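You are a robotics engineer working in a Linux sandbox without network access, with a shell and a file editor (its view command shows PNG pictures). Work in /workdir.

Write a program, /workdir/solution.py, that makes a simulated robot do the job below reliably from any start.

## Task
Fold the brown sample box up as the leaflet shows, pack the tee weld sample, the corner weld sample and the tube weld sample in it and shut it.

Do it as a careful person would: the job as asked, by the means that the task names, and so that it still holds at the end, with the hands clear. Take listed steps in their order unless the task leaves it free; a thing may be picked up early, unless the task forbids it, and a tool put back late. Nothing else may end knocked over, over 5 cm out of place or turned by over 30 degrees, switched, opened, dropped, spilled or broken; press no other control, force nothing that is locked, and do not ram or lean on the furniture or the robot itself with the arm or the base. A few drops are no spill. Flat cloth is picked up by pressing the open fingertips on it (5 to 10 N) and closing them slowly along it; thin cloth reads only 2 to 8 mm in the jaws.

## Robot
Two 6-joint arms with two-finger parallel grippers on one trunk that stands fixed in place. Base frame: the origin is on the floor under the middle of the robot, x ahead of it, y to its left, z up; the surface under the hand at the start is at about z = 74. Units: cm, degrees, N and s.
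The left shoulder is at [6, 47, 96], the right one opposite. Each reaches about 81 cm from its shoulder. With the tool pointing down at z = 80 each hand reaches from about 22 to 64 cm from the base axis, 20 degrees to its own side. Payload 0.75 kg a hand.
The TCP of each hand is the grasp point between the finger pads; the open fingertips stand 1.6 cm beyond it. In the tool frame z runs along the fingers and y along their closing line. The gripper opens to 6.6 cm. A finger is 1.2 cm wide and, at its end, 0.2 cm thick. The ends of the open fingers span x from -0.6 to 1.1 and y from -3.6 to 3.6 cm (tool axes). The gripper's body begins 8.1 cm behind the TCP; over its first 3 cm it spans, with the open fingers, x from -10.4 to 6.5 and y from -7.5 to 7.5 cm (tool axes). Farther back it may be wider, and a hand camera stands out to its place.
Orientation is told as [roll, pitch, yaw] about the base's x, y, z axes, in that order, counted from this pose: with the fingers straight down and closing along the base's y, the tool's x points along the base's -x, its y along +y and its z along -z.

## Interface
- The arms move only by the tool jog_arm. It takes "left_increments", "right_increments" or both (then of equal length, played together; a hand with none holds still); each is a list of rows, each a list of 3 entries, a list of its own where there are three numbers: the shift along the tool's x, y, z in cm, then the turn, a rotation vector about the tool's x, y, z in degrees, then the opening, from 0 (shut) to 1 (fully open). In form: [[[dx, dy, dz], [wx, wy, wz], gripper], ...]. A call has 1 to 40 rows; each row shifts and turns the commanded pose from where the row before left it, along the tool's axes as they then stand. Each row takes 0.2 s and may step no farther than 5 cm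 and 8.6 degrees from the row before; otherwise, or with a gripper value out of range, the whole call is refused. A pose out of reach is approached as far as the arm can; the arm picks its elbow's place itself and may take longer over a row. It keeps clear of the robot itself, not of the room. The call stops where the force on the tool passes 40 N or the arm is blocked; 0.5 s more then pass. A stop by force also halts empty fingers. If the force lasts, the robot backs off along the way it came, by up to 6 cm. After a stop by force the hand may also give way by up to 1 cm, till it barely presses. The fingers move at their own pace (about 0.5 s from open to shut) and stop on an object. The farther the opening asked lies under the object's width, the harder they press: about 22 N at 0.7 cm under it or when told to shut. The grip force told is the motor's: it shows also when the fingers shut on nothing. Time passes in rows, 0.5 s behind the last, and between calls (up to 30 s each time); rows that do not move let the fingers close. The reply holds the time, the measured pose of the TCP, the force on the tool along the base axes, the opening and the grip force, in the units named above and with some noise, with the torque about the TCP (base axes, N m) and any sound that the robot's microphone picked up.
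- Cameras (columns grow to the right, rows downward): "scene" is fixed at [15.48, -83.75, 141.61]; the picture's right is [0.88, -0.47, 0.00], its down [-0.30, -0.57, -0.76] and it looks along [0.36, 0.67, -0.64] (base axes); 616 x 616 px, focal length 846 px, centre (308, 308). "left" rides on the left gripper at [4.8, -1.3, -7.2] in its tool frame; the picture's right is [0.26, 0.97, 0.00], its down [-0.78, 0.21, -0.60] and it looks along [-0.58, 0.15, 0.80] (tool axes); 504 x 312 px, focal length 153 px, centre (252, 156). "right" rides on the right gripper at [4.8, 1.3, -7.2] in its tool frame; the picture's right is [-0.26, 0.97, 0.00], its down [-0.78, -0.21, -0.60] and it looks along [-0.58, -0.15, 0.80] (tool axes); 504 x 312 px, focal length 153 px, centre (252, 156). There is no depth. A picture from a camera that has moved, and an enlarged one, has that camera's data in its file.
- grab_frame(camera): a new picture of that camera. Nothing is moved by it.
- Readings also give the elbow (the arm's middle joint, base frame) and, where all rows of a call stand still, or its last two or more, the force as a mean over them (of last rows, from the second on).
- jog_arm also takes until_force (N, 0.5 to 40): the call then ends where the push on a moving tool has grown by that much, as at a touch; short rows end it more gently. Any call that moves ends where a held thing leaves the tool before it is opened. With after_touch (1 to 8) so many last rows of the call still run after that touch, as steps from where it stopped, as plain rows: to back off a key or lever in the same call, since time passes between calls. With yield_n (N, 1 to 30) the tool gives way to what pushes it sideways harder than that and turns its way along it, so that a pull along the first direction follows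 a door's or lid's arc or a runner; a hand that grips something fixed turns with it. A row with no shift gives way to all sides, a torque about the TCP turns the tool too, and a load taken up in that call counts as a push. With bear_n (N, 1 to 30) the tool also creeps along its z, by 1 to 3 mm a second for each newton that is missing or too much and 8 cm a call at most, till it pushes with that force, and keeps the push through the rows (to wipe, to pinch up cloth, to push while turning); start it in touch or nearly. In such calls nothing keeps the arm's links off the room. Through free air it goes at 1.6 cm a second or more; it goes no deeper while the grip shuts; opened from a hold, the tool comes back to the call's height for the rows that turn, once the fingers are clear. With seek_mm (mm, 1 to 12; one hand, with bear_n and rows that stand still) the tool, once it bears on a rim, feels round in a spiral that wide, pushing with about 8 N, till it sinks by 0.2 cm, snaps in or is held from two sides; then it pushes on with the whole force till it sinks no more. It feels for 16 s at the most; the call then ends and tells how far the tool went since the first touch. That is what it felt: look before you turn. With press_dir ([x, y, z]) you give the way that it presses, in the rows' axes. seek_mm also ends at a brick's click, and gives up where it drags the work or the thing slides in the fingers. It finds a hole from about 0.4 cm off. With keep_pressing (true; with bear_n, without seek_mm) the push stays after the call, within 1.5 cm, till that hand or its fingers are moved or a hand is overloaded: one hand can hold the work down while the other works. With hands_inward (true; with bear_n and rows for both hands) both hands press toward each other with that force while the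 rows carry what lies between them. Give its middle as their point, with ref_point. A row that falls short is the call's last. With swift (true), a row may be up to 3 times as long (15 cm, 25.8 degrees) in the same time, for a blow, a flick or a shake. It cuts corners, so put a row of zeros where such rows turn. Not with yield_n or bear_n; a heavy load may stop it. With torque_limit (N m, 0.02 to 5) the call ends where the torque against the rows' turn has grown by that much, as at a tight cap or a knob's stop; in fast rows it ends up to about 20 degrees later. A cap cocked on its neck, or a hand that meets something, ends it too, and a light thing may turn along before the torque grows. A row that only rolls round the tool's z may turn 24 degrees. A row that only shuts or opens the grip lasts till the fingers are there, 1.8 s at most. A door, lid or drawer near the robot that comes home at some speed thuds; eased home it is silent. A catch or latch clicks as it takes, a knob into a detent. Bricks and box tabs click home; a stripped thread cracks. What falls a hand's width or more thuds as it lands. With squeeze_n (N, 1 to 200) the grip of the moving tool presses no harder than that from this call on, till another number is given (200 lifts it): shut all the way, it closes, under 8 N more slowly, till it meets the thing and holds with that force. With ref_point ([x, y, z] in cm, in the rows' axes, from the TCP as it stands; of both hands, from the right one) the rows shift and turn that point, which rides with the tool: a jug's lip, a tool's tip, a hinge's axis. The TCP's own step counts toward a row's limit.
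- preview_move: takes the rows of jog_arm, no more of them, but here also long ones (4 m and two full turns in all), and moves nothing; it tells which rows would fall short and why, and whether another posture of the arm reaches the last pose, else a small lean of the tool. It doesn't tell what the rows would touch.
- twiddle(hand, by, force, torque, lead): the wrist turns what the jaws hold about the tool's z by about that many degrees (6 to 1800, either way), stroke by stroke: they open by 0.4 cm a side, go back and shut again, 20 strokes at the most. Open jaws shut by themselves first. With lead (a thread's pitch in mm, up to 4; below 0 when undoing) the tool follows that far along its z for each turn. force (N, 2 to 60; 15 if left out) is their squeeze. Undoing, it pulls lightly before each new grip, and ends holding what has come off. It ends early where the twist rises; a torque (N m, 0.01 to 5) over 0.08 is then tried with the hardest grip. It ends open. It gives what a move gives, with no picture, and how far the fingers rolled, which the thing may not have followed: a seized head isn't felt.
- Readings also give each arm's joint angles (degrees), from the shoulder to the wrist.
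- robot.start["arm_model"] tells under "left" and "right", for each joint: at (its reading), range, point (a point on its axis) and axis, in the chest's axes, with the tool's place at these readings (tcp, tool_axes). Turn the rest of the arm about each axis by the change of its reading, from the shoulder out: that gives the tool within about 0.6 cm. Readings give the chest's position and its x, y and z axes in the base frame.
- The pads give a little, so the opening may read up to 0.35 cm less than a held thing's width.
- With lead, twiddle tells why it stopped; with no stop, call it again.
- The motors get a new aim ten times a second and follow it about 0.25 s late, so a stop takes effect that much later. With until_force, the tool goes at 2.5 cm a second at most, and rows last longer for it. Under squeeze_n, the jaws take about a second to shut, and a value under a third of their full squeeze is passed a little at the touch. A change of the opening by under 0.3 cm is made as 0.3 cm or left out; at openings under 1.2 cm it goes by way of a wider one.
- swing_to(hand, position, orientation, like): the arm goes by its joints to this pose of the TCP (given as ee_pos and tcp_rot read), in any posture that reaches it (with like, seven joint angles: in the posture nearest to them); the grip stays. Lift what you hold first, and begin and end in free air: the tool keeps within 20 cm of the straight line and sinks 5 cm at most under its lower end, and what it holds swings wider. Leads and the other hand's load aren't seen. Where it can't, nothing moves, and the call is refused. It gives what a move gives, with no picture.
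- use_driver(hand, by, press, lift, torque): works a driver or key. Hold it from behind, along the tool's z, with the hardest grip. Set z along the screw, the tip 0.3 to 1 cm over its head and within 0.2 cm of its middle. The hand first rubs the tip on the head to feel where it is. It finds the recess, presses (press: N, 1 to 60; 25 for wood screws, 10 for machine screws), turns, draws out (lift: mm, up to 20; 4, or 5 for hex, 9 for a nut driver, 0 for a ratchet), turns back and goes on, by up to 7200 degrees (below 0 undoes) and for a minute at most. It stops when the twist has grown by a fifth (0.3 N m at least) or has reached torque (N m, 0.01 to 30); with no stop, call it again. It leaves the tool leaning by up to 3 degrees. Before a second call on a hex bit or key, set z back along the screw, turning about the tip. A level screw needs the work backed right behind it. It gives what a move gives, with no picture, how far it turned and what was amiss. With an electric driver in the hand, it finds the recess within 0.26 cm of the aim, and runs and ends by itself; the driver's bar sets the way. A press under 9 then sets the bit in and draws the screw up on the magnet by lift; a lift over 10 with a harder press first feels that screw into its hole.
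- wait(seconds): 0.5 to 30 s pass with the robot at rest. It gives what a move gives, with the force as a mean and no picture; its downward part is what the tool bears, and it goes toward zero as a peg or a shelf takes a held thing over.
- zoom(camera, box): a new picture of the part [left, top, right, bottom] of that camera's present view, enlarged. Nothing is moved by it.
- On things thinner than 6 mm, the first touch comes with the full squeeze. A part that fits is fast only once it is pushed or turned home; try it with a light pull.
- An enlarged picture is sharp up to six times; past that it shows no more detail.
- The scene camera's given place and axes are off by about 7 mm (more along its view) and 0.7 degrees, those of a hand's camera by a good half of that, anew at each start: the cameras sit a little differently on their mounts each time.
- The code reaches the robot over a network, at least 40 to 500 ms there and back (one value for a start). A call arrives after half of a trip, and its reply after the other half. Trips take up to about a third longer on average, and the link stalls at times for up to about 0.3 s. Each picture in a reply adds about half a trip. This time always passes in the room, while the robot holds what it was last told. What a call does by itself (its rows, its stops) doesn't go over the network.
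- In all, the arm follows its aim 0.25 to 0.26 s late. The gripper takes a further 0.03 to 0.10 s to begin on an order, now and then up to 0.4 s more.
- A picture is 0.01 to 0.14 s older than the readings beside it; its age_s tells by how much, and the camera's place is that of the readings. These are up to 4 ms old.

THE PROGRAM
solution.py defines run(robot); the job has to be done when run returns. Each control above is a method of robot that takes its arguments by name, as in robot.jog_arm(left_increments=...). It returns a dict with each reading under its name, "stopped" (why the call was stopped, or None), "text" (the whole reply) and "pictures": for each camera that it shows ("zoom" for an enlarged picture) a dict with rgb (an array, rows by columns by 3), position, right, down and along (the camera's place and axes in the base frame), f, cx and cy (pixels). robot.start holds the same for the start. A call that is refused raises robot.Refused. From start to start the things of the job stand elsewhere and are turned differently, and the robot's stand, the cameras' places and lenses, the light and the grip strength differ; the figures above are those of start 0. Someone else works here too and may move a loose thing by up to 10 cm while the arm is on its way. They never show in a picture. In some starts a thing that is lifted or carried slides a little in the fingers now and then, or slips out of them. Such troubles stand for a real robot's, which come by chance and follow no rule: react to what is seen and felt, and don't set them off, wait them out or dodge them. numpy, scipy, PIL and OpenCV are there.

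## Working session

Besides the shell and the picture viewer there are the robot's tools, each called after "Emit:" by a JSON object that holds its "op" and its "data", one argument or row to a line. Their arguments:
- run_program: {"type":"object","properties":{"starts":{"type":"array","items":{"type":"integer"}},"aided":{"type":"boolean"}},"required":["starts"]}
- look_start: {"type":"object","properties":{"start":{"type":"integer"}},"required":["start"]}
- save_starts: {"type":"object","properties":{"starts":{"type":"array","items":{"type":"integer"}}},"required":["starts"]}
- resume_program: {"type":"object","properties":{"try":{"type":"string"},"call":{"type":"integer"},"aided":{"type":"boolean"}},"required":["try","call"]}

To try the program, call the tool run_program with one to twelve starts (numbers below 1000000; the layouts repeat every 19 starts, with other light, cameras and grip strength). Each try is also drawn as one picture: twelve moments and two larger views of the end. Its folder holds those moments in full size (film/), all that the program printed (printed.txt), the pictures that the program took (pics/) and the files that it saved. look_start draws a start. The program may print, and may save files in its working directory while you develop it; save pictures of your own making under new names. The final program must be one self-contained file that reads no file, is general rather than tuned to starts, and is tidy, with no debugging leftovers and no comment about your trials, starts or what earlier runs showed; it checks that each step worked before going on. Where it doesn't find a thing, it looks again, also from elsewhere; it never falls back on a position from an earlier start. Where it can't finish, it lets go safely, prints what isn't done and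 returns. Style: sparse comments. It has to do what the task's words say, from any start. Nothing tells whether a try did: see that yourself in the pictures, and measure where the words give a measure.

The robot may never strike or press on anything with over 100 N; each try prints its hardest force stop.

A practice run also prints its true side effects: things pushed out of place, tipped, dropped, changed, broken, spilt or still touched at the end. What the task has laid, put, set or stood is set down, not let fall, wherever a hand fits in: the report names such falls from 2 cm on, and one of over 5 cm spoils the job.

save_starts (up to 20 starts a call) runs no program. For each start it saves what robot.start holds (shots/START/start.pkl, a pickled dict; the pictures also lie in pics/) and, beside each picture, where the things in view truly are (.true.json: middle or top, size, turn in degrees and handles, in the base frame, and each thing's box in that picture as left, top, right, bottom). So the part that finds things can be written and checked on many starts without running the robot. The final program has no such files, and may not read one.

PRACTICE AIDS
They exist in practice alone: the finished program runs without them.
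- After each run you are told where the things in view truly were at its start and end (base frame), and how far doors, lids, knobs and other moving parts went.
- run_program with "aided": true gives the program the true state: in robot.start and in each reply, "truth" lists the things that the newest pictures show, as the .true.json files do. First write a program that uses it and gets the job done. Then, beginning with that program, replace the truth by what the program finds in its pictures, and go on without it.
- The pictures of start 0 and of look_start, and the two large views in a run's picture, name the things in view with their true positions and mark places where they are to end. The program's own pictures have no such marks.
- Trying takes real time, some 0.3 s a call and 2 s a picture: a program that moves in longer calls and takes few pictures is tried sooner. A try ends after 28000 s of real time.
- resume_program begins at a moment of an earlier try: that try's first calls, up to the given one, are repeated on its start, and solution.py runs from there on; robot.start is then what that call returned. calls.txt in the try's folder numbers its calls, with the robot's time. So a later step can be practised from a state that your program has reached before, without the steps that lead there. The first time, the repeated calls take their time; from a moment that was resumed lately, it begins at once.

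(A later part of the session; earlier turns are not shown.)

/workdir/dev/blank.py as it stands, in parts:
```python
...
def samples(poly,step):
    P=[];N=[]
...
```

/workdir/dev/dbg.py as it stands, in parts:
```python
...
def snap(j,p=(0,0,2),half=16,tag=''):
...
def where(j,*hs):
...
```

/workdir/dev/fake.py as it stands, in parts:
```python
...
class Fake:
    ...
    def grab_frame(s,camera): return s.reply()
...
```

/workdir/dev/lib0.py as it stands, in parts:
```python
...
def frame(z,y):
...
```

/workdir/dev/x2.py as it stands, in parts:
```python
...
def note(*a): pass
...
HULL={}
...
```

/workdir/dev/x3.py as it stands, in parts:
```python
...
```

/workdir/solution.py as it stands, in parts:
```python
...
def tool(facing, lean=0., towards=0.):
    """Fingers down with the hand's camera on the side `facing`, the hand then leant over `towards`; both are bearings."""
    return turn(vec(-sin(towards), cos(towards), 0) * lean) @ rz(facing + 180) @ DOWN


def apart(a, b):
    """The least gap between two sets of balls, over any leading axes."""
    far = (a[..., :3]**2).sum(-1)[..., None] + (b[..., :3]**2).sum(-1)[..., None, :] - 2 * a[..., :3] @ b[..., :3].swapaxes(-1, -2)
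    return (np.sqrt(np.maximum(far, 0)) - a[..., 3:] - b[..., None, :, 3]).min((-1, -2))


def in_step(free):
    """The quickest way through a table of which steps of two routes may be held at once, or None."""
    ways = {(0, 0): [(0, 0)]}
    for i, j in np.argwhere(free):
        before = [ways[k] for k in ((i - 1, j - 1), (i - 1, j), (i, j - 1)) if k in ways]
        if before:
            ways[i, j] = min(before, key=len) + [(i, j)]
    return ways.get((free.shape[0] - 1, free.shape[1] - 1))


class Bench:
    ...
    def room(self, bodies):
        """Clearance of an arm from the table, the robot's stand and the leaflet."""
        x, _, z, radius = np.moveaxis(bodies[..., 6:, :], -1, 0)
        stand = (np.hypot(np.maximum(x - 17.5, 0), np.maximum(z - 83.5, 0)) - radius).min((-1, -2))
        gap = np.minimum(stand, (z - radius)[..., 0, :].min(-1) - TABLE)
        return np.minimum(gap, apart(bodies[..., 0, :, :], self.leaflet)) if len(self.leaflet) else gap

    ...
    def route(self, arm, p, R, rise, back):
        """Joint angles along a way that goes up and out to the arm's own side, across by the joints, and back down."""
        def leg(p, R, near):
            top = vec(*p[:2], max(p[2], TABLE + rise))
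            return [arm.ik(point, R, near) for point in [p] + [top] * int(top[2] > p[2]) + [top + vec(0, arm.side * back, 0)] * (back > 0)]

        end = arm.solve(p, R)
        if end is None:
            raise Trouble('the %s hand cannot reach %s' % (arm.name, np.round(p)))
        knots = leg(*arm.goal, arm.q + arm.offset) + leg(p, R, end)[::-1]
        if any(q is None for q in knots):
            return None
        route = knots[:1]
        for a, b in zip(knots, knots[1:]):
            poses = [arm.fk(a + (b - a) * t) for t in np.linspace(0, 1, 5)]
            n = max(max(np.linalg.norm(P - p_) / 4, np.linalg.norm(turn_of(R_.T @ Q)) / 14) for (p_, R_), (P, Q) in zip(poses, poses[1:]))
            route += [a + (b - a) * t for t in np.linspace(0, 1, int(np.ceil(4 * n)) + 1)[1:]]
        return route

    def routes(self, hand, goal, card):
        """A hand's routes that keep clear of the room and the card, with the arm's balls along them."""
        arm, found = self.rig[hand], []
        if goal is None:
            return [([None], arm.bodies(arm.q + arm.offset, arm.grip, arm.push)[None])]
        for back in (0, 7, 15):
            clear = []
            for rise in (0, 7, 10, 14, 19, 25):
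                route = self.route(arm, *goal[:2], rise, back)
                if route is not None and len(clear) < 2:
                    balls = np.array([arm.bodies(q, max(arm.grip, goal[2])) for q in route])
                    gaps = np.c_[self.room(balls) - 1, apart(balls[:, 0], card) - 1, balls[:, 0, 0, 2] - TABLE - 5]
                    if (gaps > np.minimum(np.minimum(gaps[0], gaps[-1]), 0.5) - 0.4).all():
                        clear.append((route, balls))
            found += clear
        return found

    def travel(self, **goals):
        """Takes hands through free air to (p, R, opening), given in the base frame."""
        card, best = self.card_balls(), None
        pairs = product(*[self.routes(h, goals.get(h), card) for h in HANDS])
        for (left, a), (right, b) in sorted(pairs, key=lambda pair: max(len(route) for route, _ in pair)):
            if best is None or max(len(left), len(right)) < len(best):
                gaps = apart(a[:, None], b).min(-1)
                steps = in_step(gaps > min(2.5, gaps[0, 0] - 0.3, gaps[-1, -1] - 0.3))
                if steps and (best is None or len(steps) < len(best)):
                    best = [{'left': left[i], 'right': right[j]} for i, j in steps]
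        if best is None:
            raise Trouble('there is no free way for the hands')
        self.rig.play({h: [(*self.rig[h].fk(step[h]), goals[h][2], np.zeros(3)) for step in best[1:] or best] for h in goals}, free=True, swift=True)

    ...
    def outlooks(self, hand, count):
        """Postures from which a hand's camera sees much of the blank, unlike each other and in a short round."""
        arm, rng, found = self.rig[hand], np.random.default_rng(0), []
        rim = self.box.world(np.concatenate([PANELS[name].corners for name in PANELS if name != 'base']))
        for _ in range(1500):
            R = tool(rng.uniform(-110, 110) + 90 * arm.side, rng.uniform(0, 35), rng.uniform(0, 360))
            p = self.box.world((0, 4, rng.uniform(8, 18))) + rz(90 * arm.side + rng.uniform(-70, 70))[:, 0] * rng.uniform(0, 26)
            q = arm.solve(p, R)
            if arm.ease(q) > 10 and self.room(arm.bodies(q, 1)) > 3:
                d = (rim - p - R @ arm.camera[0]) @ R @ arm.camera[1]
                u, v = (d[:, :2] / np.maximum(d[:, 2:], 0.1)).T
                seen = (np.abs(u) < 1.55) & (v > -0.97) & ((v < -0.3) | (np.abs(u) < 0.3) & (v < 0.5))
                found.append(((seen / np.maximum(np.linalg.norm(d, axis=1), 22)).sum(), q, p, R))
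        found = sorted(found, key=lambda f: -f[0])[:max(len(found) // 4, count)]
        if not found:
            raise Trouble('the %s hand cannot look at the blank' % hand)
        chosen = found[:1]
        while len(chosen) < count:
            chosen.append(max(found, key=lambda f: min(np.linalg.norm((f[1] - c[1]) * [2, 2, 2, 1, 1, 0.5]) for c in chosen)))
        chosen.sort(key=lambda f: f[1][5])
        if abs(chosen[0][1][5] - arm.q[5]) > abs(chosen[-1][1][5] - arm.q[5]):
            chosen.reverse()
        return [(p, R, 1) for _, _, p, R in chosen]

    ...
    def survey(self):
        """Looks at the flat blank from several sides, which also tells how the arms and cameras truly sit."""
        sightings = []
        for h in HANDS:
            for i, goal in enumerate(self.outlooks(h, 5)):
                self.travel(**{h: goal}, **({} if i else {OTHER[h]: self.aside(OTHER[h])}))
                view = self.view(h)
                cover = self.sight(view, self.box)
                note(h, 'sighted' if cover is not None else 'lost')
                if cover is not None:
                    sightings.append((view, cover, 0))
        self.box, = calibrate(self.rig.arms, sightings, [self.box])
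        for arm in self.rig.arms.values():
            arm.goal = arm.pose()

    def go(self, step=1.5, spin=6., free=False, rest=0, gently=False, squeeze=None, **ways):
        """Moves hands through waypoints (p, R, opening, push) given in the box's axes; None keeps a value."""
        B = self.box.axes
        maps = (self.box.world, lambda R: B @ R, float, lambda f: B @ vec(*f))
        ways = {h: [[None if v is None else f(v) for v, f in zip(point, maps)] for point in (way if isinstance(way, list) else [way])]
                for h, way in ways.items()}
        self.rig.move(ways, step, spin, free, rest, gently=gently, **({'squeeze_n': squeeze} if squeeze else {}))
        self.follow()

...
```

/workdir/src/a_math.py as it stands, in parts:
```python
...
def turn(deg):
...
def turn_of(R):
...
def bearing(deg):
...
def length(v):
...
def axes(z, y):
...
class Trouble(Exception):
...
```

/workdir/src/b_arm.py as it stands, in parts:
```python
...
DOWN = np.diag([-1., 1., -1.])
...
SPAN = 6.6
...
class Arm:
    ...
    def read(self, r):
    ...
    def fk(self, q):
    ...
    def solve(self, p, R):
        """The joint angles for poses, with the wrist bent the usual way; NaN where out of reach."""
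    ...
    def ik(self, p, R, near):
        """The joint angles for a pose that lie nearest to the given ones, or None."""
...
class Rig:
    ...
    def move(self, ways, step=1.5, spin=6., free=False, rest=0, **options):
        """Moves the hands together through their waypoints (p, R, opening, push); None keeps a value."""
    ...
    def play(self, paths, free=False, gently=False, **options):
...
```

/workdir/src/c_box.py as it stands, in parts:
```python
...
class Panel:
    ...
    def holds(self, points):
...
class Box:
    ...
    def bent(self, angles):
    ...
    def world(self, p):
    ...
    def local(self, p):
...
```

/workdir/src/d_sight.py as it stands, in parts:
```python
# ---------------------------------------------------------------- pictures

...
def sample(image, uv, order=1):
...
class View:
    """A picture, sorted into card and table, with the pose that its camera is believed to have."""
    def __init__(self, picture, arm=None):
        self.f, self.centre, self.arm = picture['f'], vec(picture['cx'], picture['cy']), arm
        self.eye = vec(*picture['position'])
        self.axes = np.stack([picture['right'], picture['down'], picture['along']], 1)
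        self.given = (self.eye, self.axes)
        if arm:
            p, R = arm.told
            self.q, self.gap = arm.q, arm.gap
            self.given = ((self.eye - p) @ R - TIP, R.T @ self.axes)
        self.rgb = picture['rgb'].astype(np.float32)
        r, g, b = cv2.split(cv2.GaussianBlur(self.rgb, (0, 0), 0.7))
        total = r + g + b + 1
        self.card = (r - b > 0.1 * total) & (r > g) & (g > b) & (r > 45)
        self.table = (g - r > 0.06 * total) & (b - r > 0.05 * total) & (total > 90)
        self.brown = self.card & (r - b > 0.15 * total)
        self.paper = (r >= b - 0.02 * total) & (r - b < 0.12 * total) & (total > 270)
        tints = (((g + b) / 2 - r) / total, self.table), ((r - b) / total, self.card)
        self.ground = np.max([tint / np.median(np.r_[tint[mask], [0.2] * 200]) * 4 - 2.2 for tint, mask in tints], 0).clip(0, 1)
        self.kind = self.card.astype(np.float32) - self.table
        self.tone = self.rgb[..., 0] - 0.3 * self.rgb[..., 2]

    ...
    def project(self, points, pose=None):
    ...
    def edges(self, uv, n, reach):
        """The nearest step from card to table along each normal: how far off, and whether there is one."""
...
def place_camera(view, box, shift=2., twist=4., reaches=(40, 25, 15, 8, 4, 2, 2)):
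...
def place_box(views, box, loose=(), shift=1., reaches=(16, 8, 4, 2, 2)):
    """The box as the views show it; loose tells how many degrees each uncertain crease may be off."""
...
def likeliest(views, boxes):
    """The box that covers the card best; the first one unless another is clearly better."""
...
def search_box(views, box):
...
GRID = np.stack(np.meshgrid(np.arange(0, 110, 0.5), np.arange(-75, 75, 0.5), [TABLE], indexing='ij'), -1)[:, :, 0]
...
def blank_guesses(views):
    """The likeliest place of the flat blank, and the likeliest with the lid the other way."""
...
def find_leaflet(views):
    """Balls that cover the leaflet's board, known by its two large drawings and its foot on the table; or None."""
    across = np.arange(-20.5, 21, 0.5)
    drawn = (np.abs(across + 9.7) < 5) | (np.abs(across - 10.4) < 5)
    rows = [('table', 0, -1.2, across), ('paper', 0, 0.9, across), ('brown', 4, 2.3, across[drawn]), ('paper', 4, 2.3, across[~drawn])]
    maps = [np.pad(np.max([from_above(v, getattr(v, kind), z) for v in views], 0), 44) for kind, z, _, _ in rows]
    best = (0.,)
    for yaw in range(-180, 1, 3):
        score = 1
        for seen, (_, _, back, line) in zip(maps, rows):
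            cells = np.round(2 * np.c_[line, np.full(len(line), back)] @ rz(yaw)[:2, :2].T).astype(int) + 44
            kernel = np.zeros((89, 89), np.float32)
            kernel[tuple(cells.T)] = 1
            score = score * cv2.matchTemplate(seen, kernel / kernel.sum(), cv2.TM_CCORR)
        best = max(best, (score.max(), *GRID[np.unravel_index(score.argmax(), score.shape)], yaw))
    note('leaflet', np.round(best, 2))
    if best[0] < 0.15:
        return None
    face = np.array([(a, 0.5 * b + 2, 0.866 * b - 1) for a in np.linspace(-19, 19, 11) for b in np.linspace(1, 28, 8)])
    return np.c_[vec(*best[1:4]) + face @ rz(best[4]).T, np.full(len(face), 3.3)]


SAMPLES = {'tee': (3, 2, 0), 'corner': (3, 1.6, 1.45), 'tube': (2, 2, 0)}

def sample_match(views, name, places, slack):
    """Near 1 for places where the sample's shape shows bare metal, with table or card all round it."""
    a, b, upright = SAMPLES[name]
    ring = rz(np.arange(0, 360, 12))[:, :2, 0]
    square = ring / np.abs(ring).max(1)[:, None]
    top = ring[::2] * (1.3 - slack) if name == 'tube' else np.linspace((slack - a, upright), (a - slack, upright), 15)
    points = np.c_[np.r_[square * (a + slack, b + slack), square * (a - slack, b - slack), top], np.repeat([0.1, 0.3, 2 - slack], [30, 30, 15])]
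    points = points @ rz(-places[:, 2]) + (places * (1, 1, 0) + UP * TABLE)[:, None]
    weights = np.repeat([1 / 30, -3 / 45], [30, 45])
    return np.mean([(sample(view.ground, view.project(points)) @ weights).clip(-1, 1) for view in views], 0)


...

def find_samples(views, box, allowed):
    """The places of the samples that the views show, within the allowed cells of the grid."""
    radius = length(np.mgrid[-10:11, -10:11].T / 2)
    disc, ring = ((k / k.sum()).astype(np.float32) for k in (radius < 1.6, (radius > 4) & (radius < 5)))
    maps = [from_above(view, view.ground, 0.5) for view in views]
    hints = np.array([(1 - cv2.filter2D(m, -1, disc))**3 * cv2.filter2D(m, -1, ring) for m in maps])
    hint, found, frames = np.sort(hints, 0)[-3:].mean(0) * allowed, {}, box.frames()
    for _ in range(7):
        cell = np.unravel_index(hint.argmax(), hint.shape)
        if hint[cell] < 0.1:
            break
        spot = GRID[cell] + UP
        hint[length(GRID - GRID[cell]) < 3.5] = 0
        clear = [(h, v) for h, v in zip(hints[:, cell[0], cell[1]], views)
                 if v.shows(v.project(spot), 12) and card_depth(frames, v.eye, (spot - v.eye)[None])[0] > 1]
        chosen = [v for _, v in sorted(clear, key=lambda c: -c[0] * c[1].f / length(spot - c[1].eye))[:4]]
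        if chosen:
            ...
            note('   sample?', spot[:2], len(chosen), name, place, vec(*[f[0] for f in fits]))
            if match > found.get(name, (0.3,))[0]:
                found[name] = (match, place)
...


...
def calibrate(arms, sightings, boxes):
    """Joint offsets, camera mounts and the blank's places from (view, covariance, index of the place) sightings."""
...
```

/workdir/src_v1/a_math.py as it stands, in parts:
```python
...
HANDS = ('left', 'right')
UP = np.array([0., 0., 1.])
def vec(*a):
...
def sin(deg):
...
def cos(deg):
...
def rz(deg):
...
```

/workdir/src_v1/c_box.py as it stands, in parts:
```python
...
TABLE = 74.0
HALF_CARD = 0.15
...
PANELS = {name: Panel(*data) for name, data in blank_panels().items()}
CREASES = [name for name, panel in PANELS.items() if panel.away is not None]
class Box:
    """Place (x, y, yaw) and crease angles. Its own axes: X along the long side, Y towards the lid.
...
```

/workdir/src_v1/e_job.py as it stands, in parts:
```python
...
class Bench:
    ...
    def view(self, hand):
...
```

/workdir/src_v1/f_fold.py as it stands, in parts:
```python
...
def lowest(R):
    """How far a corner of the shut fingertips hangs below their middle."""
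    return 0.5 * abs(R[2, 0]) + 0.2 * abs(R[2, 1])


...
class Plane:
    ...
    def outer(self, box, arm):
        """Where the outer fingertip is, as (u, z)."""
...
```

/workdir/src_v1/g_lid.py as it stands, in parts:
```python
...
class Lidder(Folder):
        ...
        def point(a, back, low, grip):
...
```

```bash
cd /workdir; python3 - <<'E'
s=open('src/d_sight.py').read()
s=s.replace("* 4 - 2.2 for","* 2.5 - 0.9 for")
a=s.index('def sample_match('); b=s.index('def find_samples(')
s=s[:a]+'''def sample_parts(name):
    """The corners of a sample's plate and of its upright part."""
    a, b, y = SAMPLES[name]
    upright = rz(np.arange(0, 360, 20))[..., 0] * 1.3 if name == 'tube' else np.array(list(product((-a, a), (y - 0.15, y + 0.15), [0])))
    return np.array(list(product((-a, a), (-b, b), (0, 0.3)))), np.r_[upright, upright + 2 * UP]


def sample_pattern(eye, name, yaw):
    """Weights, a millimetre apart on the table, that reward table or card round the sample's shape and punish them within."""
    shape = np.zeros((121, 121), np.uint8)
    for part, value in zip(sample_parts(name), (3, 1)):
        corners = part @ rz(-yaw)
        flat = (eye + (corners - eye) * eye[2] / (eye[2] - corners[:, 2:]))[:, 1::-1]
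        cv2.fillConvexPoly(shape, cv2.convexHull(np.round(160 * (flat + 6)).astype(np.int32)), value, shift=4)
    within = cv2.erode(shape, np.ones((3, 3))).astype(np.float32)
    around = (cv2.dilate(shape, np.ones((9, 9))) > 0) & (shape == 0)
    return (around / around.sum() - 2 * within / within.sum()).astype(np.float32)


def fit_sample(views, name, spot):
    """How well a sample matches the views near a spot, near 1 at best, and its place."""
    place, cells = vec(*spot[:2], 0), np.mgrid[-80:81, -80:81, :1].T[0].swapaxes(0, 1) / 10
    for twists in (np.arange(0, {'tee': 180, 'corner': 360, 'tube': 90}[name], 10), np.arange(-8, 9, 2)):
        origin = vec(*place[:2], TABLE)
        patches = [sample(view.ground, view.project(origin + cells)) for view in views]
        match = np.mean([[cv2.matchTemplate(patch, sample_pattern(view.eye - origin, name, place[2] + twist), cv2.TM_CCORR)
                          for twist in twists] for view, patch in zip(views, patches)], 0)
        k, i, j = np.unravel_index(match.argmax(), match.shape)
        place = place + (i / 10 - 2, j / 10 - 2, twists[k])
    return match.max(), name, place


'''+s[b:]
open('src/d_sight.py','w').write(s)
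E
python3 dev/x3.py;python3 dev/x2.py
```

```text
6 [('tee ', [28.0, 19.1]), ('corn', [24.0, 27.9]), ('tube', [53.9, -16.9])]Traceback (most recent call last):
  File "/workdir/dev/x3.py", line 10, in <module>
    print(n,[(k[:4],x['centre'][:2]) for k,x in T.items() if 'weld' in k]); r=find_samples(V[:1],b,allowed)
                                                                              ~~~~~~~~~~~~^^^^^^^^^^^^^^^^^
  File "/workdir/src/d_sight.py", line 265, in find_samples
    fits = [fit_sample(chosen, name, spot[:2]) for name in SAMPLES]
            ~~~~~~~~~~^^^^^^^^^^^^^^^^^^^^^^^^
  File "/workdir/src/d_sight.py", line 241, in fit_sample
    match = np.mean([[cv2.matchTemplate(patch, sample_pattern(view.eye - origin, name, place[2] + twist), cv2.TM_CCORR)
                      ~~~~~~~~~~~~~~~~~^^^^^^^^^^^^^^^^^^^^^^^^^^^^^^^^^^^^^^^^^^^^^^^^^^^^^^^^^^^^^^^^^^^^^^^^^^^^^^^^
cv2.error: OpenCV(4.12.0) /io/opencv/modules/imgproc/src/templmatch.cpp:1168: error: (-215:Assertion failed) (depth == CV_8U || depth == CV_32F) && type == _templ.type() && _img.dims() <= 2 in function 'matchTemplate'

Traceback (most recent call last):
  File "/workdir/dev/x2.py", line 12, in <module>
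    t=time.time(); r=find_samples(V[:1],b,allowed); t=time.time()-t
                     ~~~~~~~~~~~~^^^^^^^^^^^^^^^^^
  File "/workdir/src/d_sight.py", line 265, in find_samples
    fits = [fit_sample(chosen, name, spot[:2]) for name in SAMPLES]
            ~~~~~~~~~~^^^^^^^^^^^^^^^^^^^^^^^^
  File "/workdir/src/d_sight.py", line 241, in fit_sample
    match = np.mean([[cv2.matchTemplate(patch, sample_pattern(view.eye - origin, name, place[2] + twist), cv2.TM_CCORR)
                      ~~~~~~~~~~~~~~~~~^^^^^^^^^^^^^^^^^^^^^^^^^^^^^^^^^^^^^^^^^^^^^^^^^^^^^^^^^^^^^^^^^^^^^^^^^^^^^^^^
cv2.error: OpenCV(4.12.0) /io/opencv/modules/imgproc/src/templmatch.cpp:1168: error: (-215:Assertion failed) (depth == CV_8U || depth == CV_32F) && type == _templ.type() && _img.dims() <= 2 in function 'matchTemplate'
```

```bash
cd /workdir; sed -i 's/\* 2.5 - 0.9 for tint, mask in tints\], 0).clip(0, 1)/* 2.5 - 0.9 for tint, mask in tints], 0).clip(0, 1).astype(np.float32)/; s/np.mgrid\[-80:81, -80:81, :1\].T\[0\].swapaxes(0, 1) \/ 10/np.moveaxis(np.mgrid[-80:81, -80:81, :1][..., 0], 0, -1) \/ 10/' src/d_sight.py; python3 dev/x3.py | head -20;python3 dev/x2.py
```

```text
6 [('tee ', [28.0, 19.1]), ('corn', [24.0, 27.9]), ('tube', [53.9, -16.9])]
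   sample? [28.  19.5] 1 tee [27.9 19.4 24. ] [0.84 0.69 0.48]
   sample? [ 54. -17.] 1 tube [ 54.1 -16.9  82. ] [0.33 0.37 0.9 ]
   sample? [48.5 56. ] 1 corner [ 47.7  58.5 110. ] [0.31 0.49 0.34]
   sample? [50.5 41. ] 1 corner [51.3 37.  96. ] [0.41 0.47 0.43]
   sample? [49.  52.5] 1 corner [48.6 55.7 94. ] [0.33 0.37 0.34]
   sample? [47.5 59.5] 1 corner [ 47.7  58.5 110. ] [0.31 0.49 0.33]
   sample? [46. 74.] 1 corner [ 45.  78. 114.] [0.39 0.51 0.51]
9 [('tee ', [27.0, -5.0]), ('corn', [36.0, 11.4]), ('tube', [27.6, -45.2])]
   sample? [27. -5.] 1 tee [26.9 -4.8 18. ] [0.85 0.68 0.55]
   sample? [ 27.5 -45.5] 1 tube [ 27.7 -45.6  38. ] [0.36 0.44 0.88]
   sample? [35.5 11.5] 1 corner [ 35.9  11.8 228. ] [0.26 0.72 0.19]
   sample? [52.   7.5] 1 corner [ 53.5   7.5 160. ] [0.21 0.22 0.17]
   sample? [52.5 -6.5] 1 tee [53.1 -5.3 80. ] [0.32 0.31 0.28]
   sample? [59.  16.5] 1 tee [59.4 16.3 70. ] [0.41 0.36 0.29]
   sample? [30.5 36.5] 1 corner [ 31.5  37.7 210. ] [0.24 0.32 0.19]
12 [('tee ', [27.7, 23.3]), ('corn', [43.9, 33.5]), ('tube', [29.0, -13.8])]
   sample? [28. 24.] 1 tee [27.8 23.6 -4. ] [0.85 0.7  0.57]
   sample? [ 29. -15.] 1 tube [ 28.9 -14.    4. ] [0.55 0.52 0.64]
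   sample? [ 71.5 -13. ] 1 corner [ 69.5  -9.1 130. ] [0.5  0.6  0.52]
0 tee [0. 0.] 0 corner [0. 0.] 0 tube [0. 0.] -1 1.5
1 tee [0.  0.1] 0 corner [0.  0.2] 0 tube [ 0.3 -0.1] -1 1.5
2 tee [0.  0.3] 0 corner [0.  0.2] -2 tube [-0.1 -0.1] 0 1.0
3 tee [ 48.9 -76.1] -45 corner [0.1 0. ] -1 tube [ 0.2 -0.2] 0 1.2
4 tee [-0.1 -0.1] -1 corner [-0.1  0. ] 1 tube [0.2 0. ] 0 1.1
5 tee [-0.1  0.2] 0 corner [-0.1  0.3] -2 tube [0.2 0. ] 0 1.0
6 tee [-0.1  0.3] 0 corner [21.  50.1] -50 tube [0.2 0. ] -1 1.0
7 tee MISSING corner [-0.1 -0.1] -1 tube [-0.1 -0.1] -4 1.1
8 tee [-0.2  0.1] -1 corner [-0.3  0. ] -1 tube [0.4 0. ] -1 1.0
9 tee [-0.1  0.2] 0 corner [-0.1  0.4] 3 tube [ 0.1 -0.4] 1 0.9
10 tee [0.  0.2] 0 corner [0.  0.2] 0 tube [0.1 0. ] 1 1.5
11 tee [-0.2  0.3] 0 corner [-0.3  0.4] 3 tube [ 0.1 -0.2] 1 1.1
12 tee [0.1 0.3] -1 corner [ 25.6 -42.6] 131 tube [-0.1 -0.2] -5 0.9
13 tee [-0.1  0.1] 1 corner [-0.1  0.3] -1 tube MISSING 1.0
14 tee [0.3 0.2] -1 corner [5.6 3.3] 142 tube [-0.4 -0.1] -1 1.0
15 tee [0.1 0.2] 1 corner [0.1 0.2] -1 tube [ 0.1 -0.2] 3 0.8
16 tee [ 0.  -0.1] 0 corner [0.2 0. ] -1 tube MISSING 0.8
17 tee [-0.1  0. ] 0 corner [-0.1  0.1] 1 tube [ 0.1 -0.2] 0 0.8
18 tee [-0.2  0. ] 0 corner [-0.3  0. ] 0 tube [0.3 0. ] 0 0.8
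```

```bash
cd /workdir; sed -i 's/found.get(name, (0.3,))/found.get(name, (0.5,))/' src/d_sight.py; cat > src/e_job.py <<'E'
# ---------------------------------------------------------------- moving about and looking

OTHER = {'left': 'right', 'right': 'left'}
NO_PUSH = (0, 0, 0)


def tool(facing, lean=0., towards=0.):
    """Fingers down with the hand's camera on the side `facing`, the hand then leant over `towards`; both are bearings."""
    return turn(vec(-sin(towards), cos(towards), 0) * lean) @ rz(facing + 180) @ DOWN


def lowest(R):
    """How far a corner of the shut fingertips hangs below their middle."""
    return 0.5 * abs(R[2, 0]) + 0.2 * abs(R[2, 1])


def apart(a, b):
    """The least gap between two sets of balls, over any leading axes."""
    far = (a[..., :3]**2).sum(-1)[..., None] + (b[..., :3]**2).sum(-1)[..., None, :] - 2 * a[..., :3] @ b[..., :3].swapaxes(-1, -2)
    return (np.sqrt(np.maximum(far, 0)) - a[..., 3:] - b[..., None, :, 3]).min((-1, -2), initial=99)


def in_step(free):
    """The quickest way through a table of which steps of two routes may be held at once, or None."""
    ways = {(0, 0): [(0, 0)]}
    for i, j in np.argwhere(free):
        before = [ways[k] for k in ((i - 1, j - 1), (i - 1, j), (i, j - 1)) if k in ways]
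        if before:
            ways[i, j] = min(before, key=len) + [(i, j)]
    return ways.get((free.shape[0] - 1, free.shape[1] - 1))


def any_angle(name, low, high):
    return [{name: a} for a in range(low, high + 1, 8)]


class Ways:
    """All kinds of a hand's way through waypoints (p, R, opening, push) in the box's axes, and what each kind costs."""

    def __init__(self, way, cost, *choices, check=slice(None)):
        self.way, self.kinds = way, list(product(*choices))
        self.cost = np.array([cost(*kind) for kind in self.kinds], float)
        ways = [way(*kind)[check] for kind in self.kinds]
        self.p, self.R, self.grip, self.push = (np.array([[point[i] for point in way] for way in ways], float) for i in range(4))


def tip_holds(spots, away):
    """The shut fingertips press the card on the table."""
    def way(spot, lean, towards, facing):
        R = tool(away + towards + facing, lean, away + towards)
        return [(vec(*spot, 2 * HALF_CARD + lowest(R) + z), R, 0, -force * UP) for z, force in ((5, 0), (1, 0), (0, 0), (0, 18))]

    return Ways(way, lambda spot, lean, towards, facing: 0.005 * lean - 0.3 * cos(facing),
                spots, (12, 26, 40), range(-90, 91, 30), range(0, 360, 45), check=slice(-1, None))


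def watch_way(side, distance, facing, lean):
    return [(MIDDLE + bearing(side) * distance + UP * 16, tool(side + facing, lean, side), 1, NO_PUSH)]


WATCHES = Ways(watch_way, lambda side, distance, facing, lean: distance / 16 - lean / 60 + 0.3 * (facing == 0),
               range(0, 360, 30), (15, 22, 29, 38), (0, 70, -70), (0, 18))


class Bench:
    def __init__(self, robot):
        self.robot, self.rig, self.rng = robot, Rig(robot), np.random.default_rng(0)
        self.box = self.anchor = self.holding = self.scene = None
        self.leaflet, self.table, self.sightings, self.surveyed = np.zeros((0, 4)), None, [], []
        self.samples, self.doubts, self.locked, self.whim = {}, [], [], 0

    def inland(self, points):
        """How far points lie within the table's edges."""
        return -(points[..., :2] @ self.table[:, :2].T + self.table[:, 2]).max(-1)

    def room(self, bodies):
        """Clearance of an arm from the table, the robot's stand and the leaflet."""
        x, _, z, radius = np.moveaxis(bodies[..., 6:, :], -1, 0)
        stand = (np.hypot(np.maximum(x - 17.5, 0), np.maximum(z - 83.5, 0)) - radius).min((-1, -2))
        return np.min([stand, (z - radius)[..., 0, :].min(-1) - TABLE, apart(bodies[..., 0, :, :], self.leaflet)], 0)

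    def card_balls(self, box=None, above=-1):
        points = (box or self.box).spots() if self.box else np.zeros((0, 3))
        return np.c_[points, np.full(len(points), 0.3)][points[:, 2] > TABLE + above]

    def postures(self, hand, ways):
        """The kinds of a way that a hand can take, the arm's balls along each, and the margin that each leaves."""
        arm, B = self.rig[hand], self.box.axes
        q = arm.solve(self.box.world(ways.p), B @ ways.R)
        ease = arm.ease(q).min(1) * (np.abs(np.diff(q, axis=1)) < 120).all((1, 2))
        kinds = np.flatnonzero(ease > 0)
        bodies = arm.bodies(q[kinds], ways.grip[kinds], ways.push[kinds] @ B.T)
        margins = np.minimum(ease[kinds] / 4, self.room(bodies).min(1))
        return kinds[margins > 0], bodies[margins > 0], margins[margins > 0]

    def share(self, ways, holds=None, touching=False):
        """The margin, the working hand, the kind of its way and that of the other hand's hold, at their best; or None."""
        best, choice = -np.inf, None
        for hand in HANDS:
            kinds, swept, margins = self.postures(hand, ways)
            costs = ways.cost[kinds] - 0.1 * np.minimum(margins, 6) + self.whim * self.rng.random(len(kinds))
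            margins, spots, rooms, prices = np.minimum(margins, 3), [0], np.array([3]), 0
            if holds and len(kinds):
                spots, held, rooms = self.postures(OTHER[hand], holds)
                held, prices = held[:, -1], holds.cost[spots] + self.whim * self.rng.random(len(spots))
                if not touching:
                    rooms = np.min([rooms, apart(held[:, 0], self.card_balls(above=1)) + 1.5, apart(held[:, 0], self.card_balls(above=6)) + 0.7], 0)
                if self.holding and self.holding[0] != hand:
                    p, R = self.holding[1][-1][:2]
                    prices = prices - ((length(holds.p[spots, -1] - p) < 0.01) & (np.abs(holds.R[spots, -1] - R).max((1, 2)) < 0.01))
            for i in np.argsort(costs - margins)[:10 * bool(len(spots))]:
                least = np.minimum(rooms, margins[i])
                if holds and (least - prices).max() - costs[i] > best:
                    least = np.minimum(least, apart(held, np.concatenate(swept[i], 1)).min(1))
                scores = np.where(least > 0, least - prices - costs[i], -np.inf)
                k = scores.argmax()
                if scores[k] > best:
                    best, choice = scores[k], (least[k], hand, ways.kinds[kinds[i]], holds and holds.kinds[spots[k]])
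        return choice

    def route(self, arm, p, R, rise, back):
        """Joint angles along a way that goes up and out to the arm's own side, across by the joints, and back down."""
        def leg(p, R, near):
            top = vec(*p[:2], max(p[2], TABLE + rise))
            return [arm.ik(point, R, near) for point in [p] + [top] * int(top[2] > p[2]) + [top + vec(0, arm.side * back, 0)] * (back > 0)]

        knots = leg(*arm.goal, arm.q + arm.offset) + leg(p, R, arm.solve(p, R))[::-1]
        if any(q is None for q in knots):
            return None
        route = knots[:1]
        for a, b in zip(knots, knots[1:]):
            P, Q = arm.fk(np.linspace(a, b, 5))
            n = max(length(np.diff(P, axis=0)).max(), length(turn_of(Q[:-1].swapaxes(1, 2) @ Q[1:])).max() / 3.5)
            route += list(np.linspace(a, b, int(np.ceil(n)) + 1)[1:])
        return np.array(route)

    def routes(self, hand, goal, card):
        """A hand's routes that keep clear of the room and the card, with the arm's balls along them."""
        arm, found = self.rig[hand], []
        if goal is None:
            return [([None], arm.bodies(arm.q + arm.offset, arm.grip, arm.push)[None])]
        for back in (0, 7, 15):
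            clear = []
            for rise in (0, 7, 10, 14, 19, 25):
                route = self.route(arm, *goal[:2], rise, back) if len(clear) < 2 else None
                if route is not None:
                    balls = arm.bodies(route, max(arm.grip, goal[2]))
                    gaps = np.c_[self.room(balls) - 1, apart(balls[:, 0], card) - 1, balls[:, 0, 0, 2] - TABLE - 5]
                    if (gaps > np.minimum(np.minimum(gaps[0], gaps[-1]), 0.5) - 0.4).all():
                        clear.append((route, balls))
            found += clear
        return found

    def travel(self, **goals):
        """Takes hands through free air to (p, R, opening), given in the base frame."""
        card, best = self.card_balls(), None
        pairs = product(*[self.routes(h, goals.get(h), card) for h in HANDS])
        for (left, a), (right, b) in sorted(pairs, key=lambda pair: max(len(route) for route, _ in pair)):
            if best is None or max(len(left), len(right)) < len(best):
                gaps = apart(a[:, None], b).min(-1)
                steps = in_step(gaps > min(2.5, gaps[0, 0] - 0.3, gaps[-1, -1] - 0.3))
                if steps and (best is None or len(steps) < len(best)):
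                    best = [{'left': left[i], 'right': right[j]} for i, j in steps]
        if best is None:
            raise Trouble('there is no free way for the hands')
        self.rig.play({h: [(*self.rig[h].fk(step[h]), goals[h][2], np.zeros(3)) for step in best[1:] or best] for h in goals}, free=True, swift=True)

    def aside(self, hand):
        side = self.rig[hand].side
        return vec(28, 32 * side, TABLE + 20), tool(80 * side), 1

    def reach(self, **goals):
        """Like travel, but where no way is free the hands draw back first."""
        try:
            self.travel(**goals)
        except Trouble as trouble:
            if 'free way' not in str(trouble):
                raise
            self.travel(**{h: self.aside(h) for h in goals})
            self.travel(**goals)

    def hover(self, **goals):
        self.reach(**{h: (self.box.world(p), self.box.axes @ R, grip) for h, (p, R, grip, *_) in goals.items()})

    def go(self, step=1.5, spin=6., free=False, rest=0, gently=False, **ways):
        """Moves hands through waypoints (p, R, opening, push) given in the box's axes; None keeps a value."""
        B = self.box.axes
        maps = (self.box.world, lambda R: B @ R, float, lambda f: B @ vec(*f))
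        ways = {h: [[None if v is None else f(v) for v, f in zip(point, maps)] for point in (way if isinstance(way, list) else [way])]
                for h, way in ways.items()}
        self.rig.move(ways, step, spin, free, rest, gently=gently)
        if self.anchor:  # the card goes along with the fingertip that holds it down
            hand, before = self.anchor
            self.anchor = (hand, self.rig[hand].pose()[0])
            self.box = Box(self.box.place + (self.anchor[1] - before) * [1, 1, 0], self.box.angles)

    def tip(self, hand):
        return self.box.local(self.rig[hand].pose()[0])

    def view(self, camera):
        arm = self.rig.arms.get(camera)
        view = View(self.robot.grab_frame(camera=camera)['pictures'][camera], arm)
        view.eye, view.axes = view.pose(arm.mount, arm.offset) if arm else self.scene or view.given
        return view

    def relook(self):
        """Finds the box afresh, with those angles that the step in hand has left in doubt. Gives how far off it was."""
        views, expected = [self.view(camera) for camera in (*HANDS, 'scene')], self.box
        doubted = {name for options in self.doubts for option in options for name in option}
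        for wide in (False, True):
            box = search_box(views, expected) if wide else expected
            for reaches in ((16, 8, 4), (8, 4, 2, 2))[not self.doubts:] if not wide else ((8, 4, 2, 2),):
                for options in self.doubts:
                    box = likeliest(views, [box] + [box.bent(option) for option in options])
                loose = {k: 8 if k in doubted else 2 for k in CREASES if (box.angles[k] or k in doubted) and k not in self.locked}
                box, matched, missed = place_box(views, box, loose, reaches=reaches)
            looked(self, views, box, matched, missed, wide)
            if matched > 50 and missed < 0.4 * matched:
                self.box, self.doubts = box, []
                return box.off(expected.place)
        raise Trouble('the box is not to be seen as it should be')

    def let_go(self):
        if self.holding:
            hand, hold = self.holding
            shift = (self.tip(hand) - hold[-1][0]) * [1, 1, 0]
            self.anchor = self.holding = None
            self.go(**{hand: [(p + shift, *rest) for p, *rest in hold[-2::-1]]})

    def set_up(self, ways, holds=WATCHES):
        """Shares out a step, brings one hand to its start and the other to hold or watch, and looks again."""
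        choice = self.share(ways, holds)
        if not choice:
            raise Trouble('the hands cannot get at the box')
        _, hand, kind, grip = choice
        note('share', choice)
        other, start, hold = OTHER[hand], ways.way(*kind)[0], holds.way(*grip)
        if self.holding and self.holding[0] == other and all(map(np.allclose, self.holding[1][-1], hold[-1])):
            try:
                self.hover(**{hand: start})
            except Trouble:
                self.let_go()
        else:
            self.let_go()
        if not self.holding:
            self.hover(**{hand: start, other: hold[0]})
        if self.relook() > 2:
            raise Trouble('the box has moved')
        if len(hold) > 1 and not self.holding:
            self.go(**{other: hold[1]}, free=True)
            self.anchor, self.holding = (other, self.rig[other].pose()[0]), (other, hold)
            self.go(**{other: hold[2:]}, step=0.5)
        return hand, *kind

    def withdraw(self):
        """Eases off, lets go of whatever the jaws hold and takes the hands up and away."""
        self.anchor = self.holding = self.rig.carrying = None
        for h, arm in self.rig.arms.items():
            p, R = arm.pose()
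            if p[2] < TABLE + 15:
                grip = min(1, arm.gap / SPAN + 0.3) if arm.grip < 0.1 and arm.gap > 0.12 else arm.grip
                try:
                    self.rig.move({h: [(p, R, None, np.zeros(3)), (None, None, grip), (), (p - 3 * R[:, 2],), (p - 3 * R[:, 2] + 4 * UP,)]})
                except Trouble:
                    continue
        self.travel(**{h: self.aside(h) for h in HANDS})

    def insist(self, what, step, done, bring=None, tries=4):
        """Repeats a step until it has worked, looking afresh after any trouble."""
        for attempt in range(tries):
            if not self.doubts and done():
                break
            self.whim = 0.4 * attempt
            try:
                if self.doubts:
                    self.relook()
                if bring:
                    bring(1.5 if attempt else 3)
                if not done():
                    note('STEP', what, attempt)
                    step()
            except Trouble as trouble:
                note('TROUBLE', what, trouble)
                snap(self)
                self.doubts = self.doubts or [[]]
                try:
                    self.withdraw()
                    self.relook()
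                except Trouble as trouble:
                    note('TROUBLE in recovery', trouble)
                    continue
        self.whim = 0
        if self.doubts or not done():
            raise Trouble('could not ' + what)


class Surveyor(Bench):
    def sight(self, view, box):
        """Corrects a view's pose by the flat blank. Gives how surely, or None if the blank isn't where it should be."""
        pose = (view.eye, view.axes)
        _, cover, matched, missed = place_camera(view, box)
        if matched > 50 and missed < 0.12 * matched:
            return cover
        view.eye, view.axes = pose

    def find_blank(self, views):
        best = (100, None)
        for box in blank_guesses(views):
            score = 0
            for view in views:
                pose = (view.eye, view.axes)
                _, _, matched, missed = place_camera(view, box)
                view.eye, view.axes = pose
                score += max(matched - 2 * missed, 0)
            best = max(best, (score, box), key=lambda b: b[0])
        return best[1]

    def find_things(self):
        """Finds the flat blank and the leaflet, from other places too if need be."""
        views = [View(self.robot.start['pictures'][camera], self.rig.arms.get(camera)) for camera in ('scene', *HANDS)]
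        for x, y, facing in ((30, 32, 80), (30, 14, 0), (36, 40, 150), (None,) * 3):
            self.box = None if self.surveyed and x == 30 and y == 32 else self.find_blank(views)
            leaflet = self.box and any([self.sight(view, self.box) is not None for view in views]) and find_leaflet(views)
            if isinstance(leaflet, np.ndarray):
                self.leaflet = leaflet
                return
            if x:
                self.travel(**{h: (vec(x, y * arm.side, TABLE + 27), tool(facing * arm.side), 1) for h, arm in self.rig.arms.items()})
                views = [self.view(camera) for camera in ('scene', *HANDS)]
        raise Trouble('could not find the blank and the leaflet')

    def outlooks(self, hand, count):
        """Postures from which a hand's camera sees much of the blank, unlike each other and in a short round."""
        arm, draw = self.rig[hand], partial(self.rng.uniform, size=1500)
        R = np.array(list(map(tool, draw(-110, 110) + 90 * arm.side, draw(0, 35), draw(0, 360))))
        p = self.box.world(MIDDLE) + np.outer(draw(8, 18), UP) + rz(90 * arm.side + draw(-70, 70))[..., 0] * draw(0, 28)[:, None]
        q = arm.solve(p, R)
        fit = np.flatnonzero((arm.ease(q) > 10) & (self.room(arm.bodies(np.nan_to_num(q), 1)) > 3))
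        if len(fit) < count:
            raise Trouble('the %s hand cannot look at the blank' % hand)
        rim = self.box.world(np.concatenate([panel.corners for panel in PANELS.values()]))
        d = (rim - (p + R @ arm.camera[0])[:, None]) @ R @ arm.camera[1]
        u, v = np.moveaxis(d[..., :2] / np.maximum(d[..., 2:], 0.1), -1, 0)
        seen = (np.abs(u) < 1.55) & (v > -0.97) & ((v < -0.3) | (np.abs(u) < 0.3) & (v < 0.5))
        fit = sorted(fit, key=lambda i: -(seen[i] / np.maximum(length(d[i]), 22)).sum())[:max(len(fit) // 4, count)]
        chosen = fit[:1]
        while len(chosen) < count:
            chosen.append(max(fit, key=lambda i: length((q[chosen] - q[i]) * [2, 2, 2, 1, 1, 0.5]).min()))
        chosen.sort(key=lambda i: q[i, 5] * np.sign(q[chosen, 5].mean() - arm.q[5]))
        return [(p[i], R[i], 1) for i in chosen]

    def survey(self, count):
        """Looks at the flat blank from several sides, which also tells how the arms and cameras truly sit."""
        before, sightings = self.view('scene'), []
        for h in HANDS:
            for i, goal in enumerate(self.outlooks(h, count)):
                self.reach(**{h: goal}, **({} if i else {OTHER[h]: self.aside(OTHER[h])}))
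                view = self.view(h)
                sightings.append((view, self.sight(view, self.box), len(self.surveyed)))
        self.travel(**{h: self.aside(h) for h in HANDS})
        after = self.view('scene')
        changed = (before.kind * after.kind < 0).sum() / max(after.card.sum(), 1)
        sightings = [s for s in sightings if s[1] is not None]
        note('survey', len(sightings), changed)
        if changed > 0.02 or any(sum(s[0].arm.name == h for s in sightings) < count / 2 for h in HANDS):
            return None
        self.sightings += sightings
        self.surveyed = calibrate(self.rig.arms, self.sightings, self.surveyed + [self.box])
        self.box, views = self.surveyed[-1], [view for view, _, _ in sightings]
        for arm in self.rig.arms.values():
            arm.goal = arm.pose()
        for view in views:
            view.eye, view.axes = view.pose(view.arm.mount, view.arm.offset)
        place_camera(after, self.box, 1.2, 1.2)
        self.scene = (after.eye, after.axes)
        return views + [after] + [self.view(h) for h in HANDS]

    def take_stock(self, count):
        for _ in range(3):
            views = self.survey(count)
            if views:
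                return views
            self.box = self.find_blank([self.view(camera) for camera in ('scene', *HANDS)]) or self.box
        raise Trouble('could not get a steady look at the blank')

    def spot_samples(self, views, near=None):
        """Notes the samples that the views show on the table, or near a place."""
        allowed = (self.inland(GRID) > 0) & (length(GRID[..., :2]) < 80) & (length(GRID[..., None, :2] - self.leaflet[::2, :2]).min(-1) > 5)
        found = find_samples(views, self.box, allowed & (near is None or length(GRID[..., :2] - near[:2]) < 16))
        for name, place in found.items():
            for other, old in list(self.samples.items()):
                if other not in found and length(old[:2] - place[:2]) < 2.5:
                    self.samples[other] = self.samples.get(name)
            self.samples = {k: v for k, v in self.samples.items() if v is not None}
        self.samples.update(found)
        spotted(self, views, found)
        return found


E
python3 - <<'E'
s=open('/workdir/src/e_job.py').read()
s=s.replace('''        for x, y, facing in ((30, 32, 80), (30, 14, 0), (36, 40, 150), (None,) * 3):
            self.box = None if self.surveyed and x == 30 and y == 32 else self.find_blank(views)
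            leaflet = self.box and any([self.sight(view, self.box) is not None for view in views]) and find_leaflet(views)
            if isinstance(leaflet, np.ndarray):
                self.leaflet = leaflet
                return
            if x:
                self.travel(**{h: (vec(x, y * arm.side, TABLE + 27), tool(facing * arm.side), 1) for h, arm in self.rig.arms.items()})
                views = [self.view(camera) for camera in ('scene', *HANDS)]
        raise Trouble('could not find the blank and the leaflet')
''','''        for x, y, facing in ((28, 32, 80), (28, 14, 0), (30, 36, 150), (28, 32, 80)):
            self.box = self.find_blank(views)
            if self.box:
                for view in views:
                    self.sight(view, self.box)
                self.leaflet = find_leaflet(views)
                if len(self.leaflet):
                    return
            self.travel(**{h: (vec(x, y * arm.side, TABLE + 27), tool(facing * arm.side), 1) for h, arm in self.rig.arms.items()})
            views = [self.view(camera) for camera in ('scene', *HANDS)]
        if not self.box:
            raise Trouble('could not find the blank')
''')
open('/workdir/src/e_job.py','w').write(s)
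s=open('/workdir/src/d_sight.py').read()
s=s.replace('''    if best[0] < 0.15:
        return None
''','''    if best[0] < 0.15:
        return np.zeros((0, 4))
''').replace("its foot on the table; or None.","its foot on the table.")
open('/workdir/src/d_sight.py','w').write(s)
E
```

```text
(no output)
```

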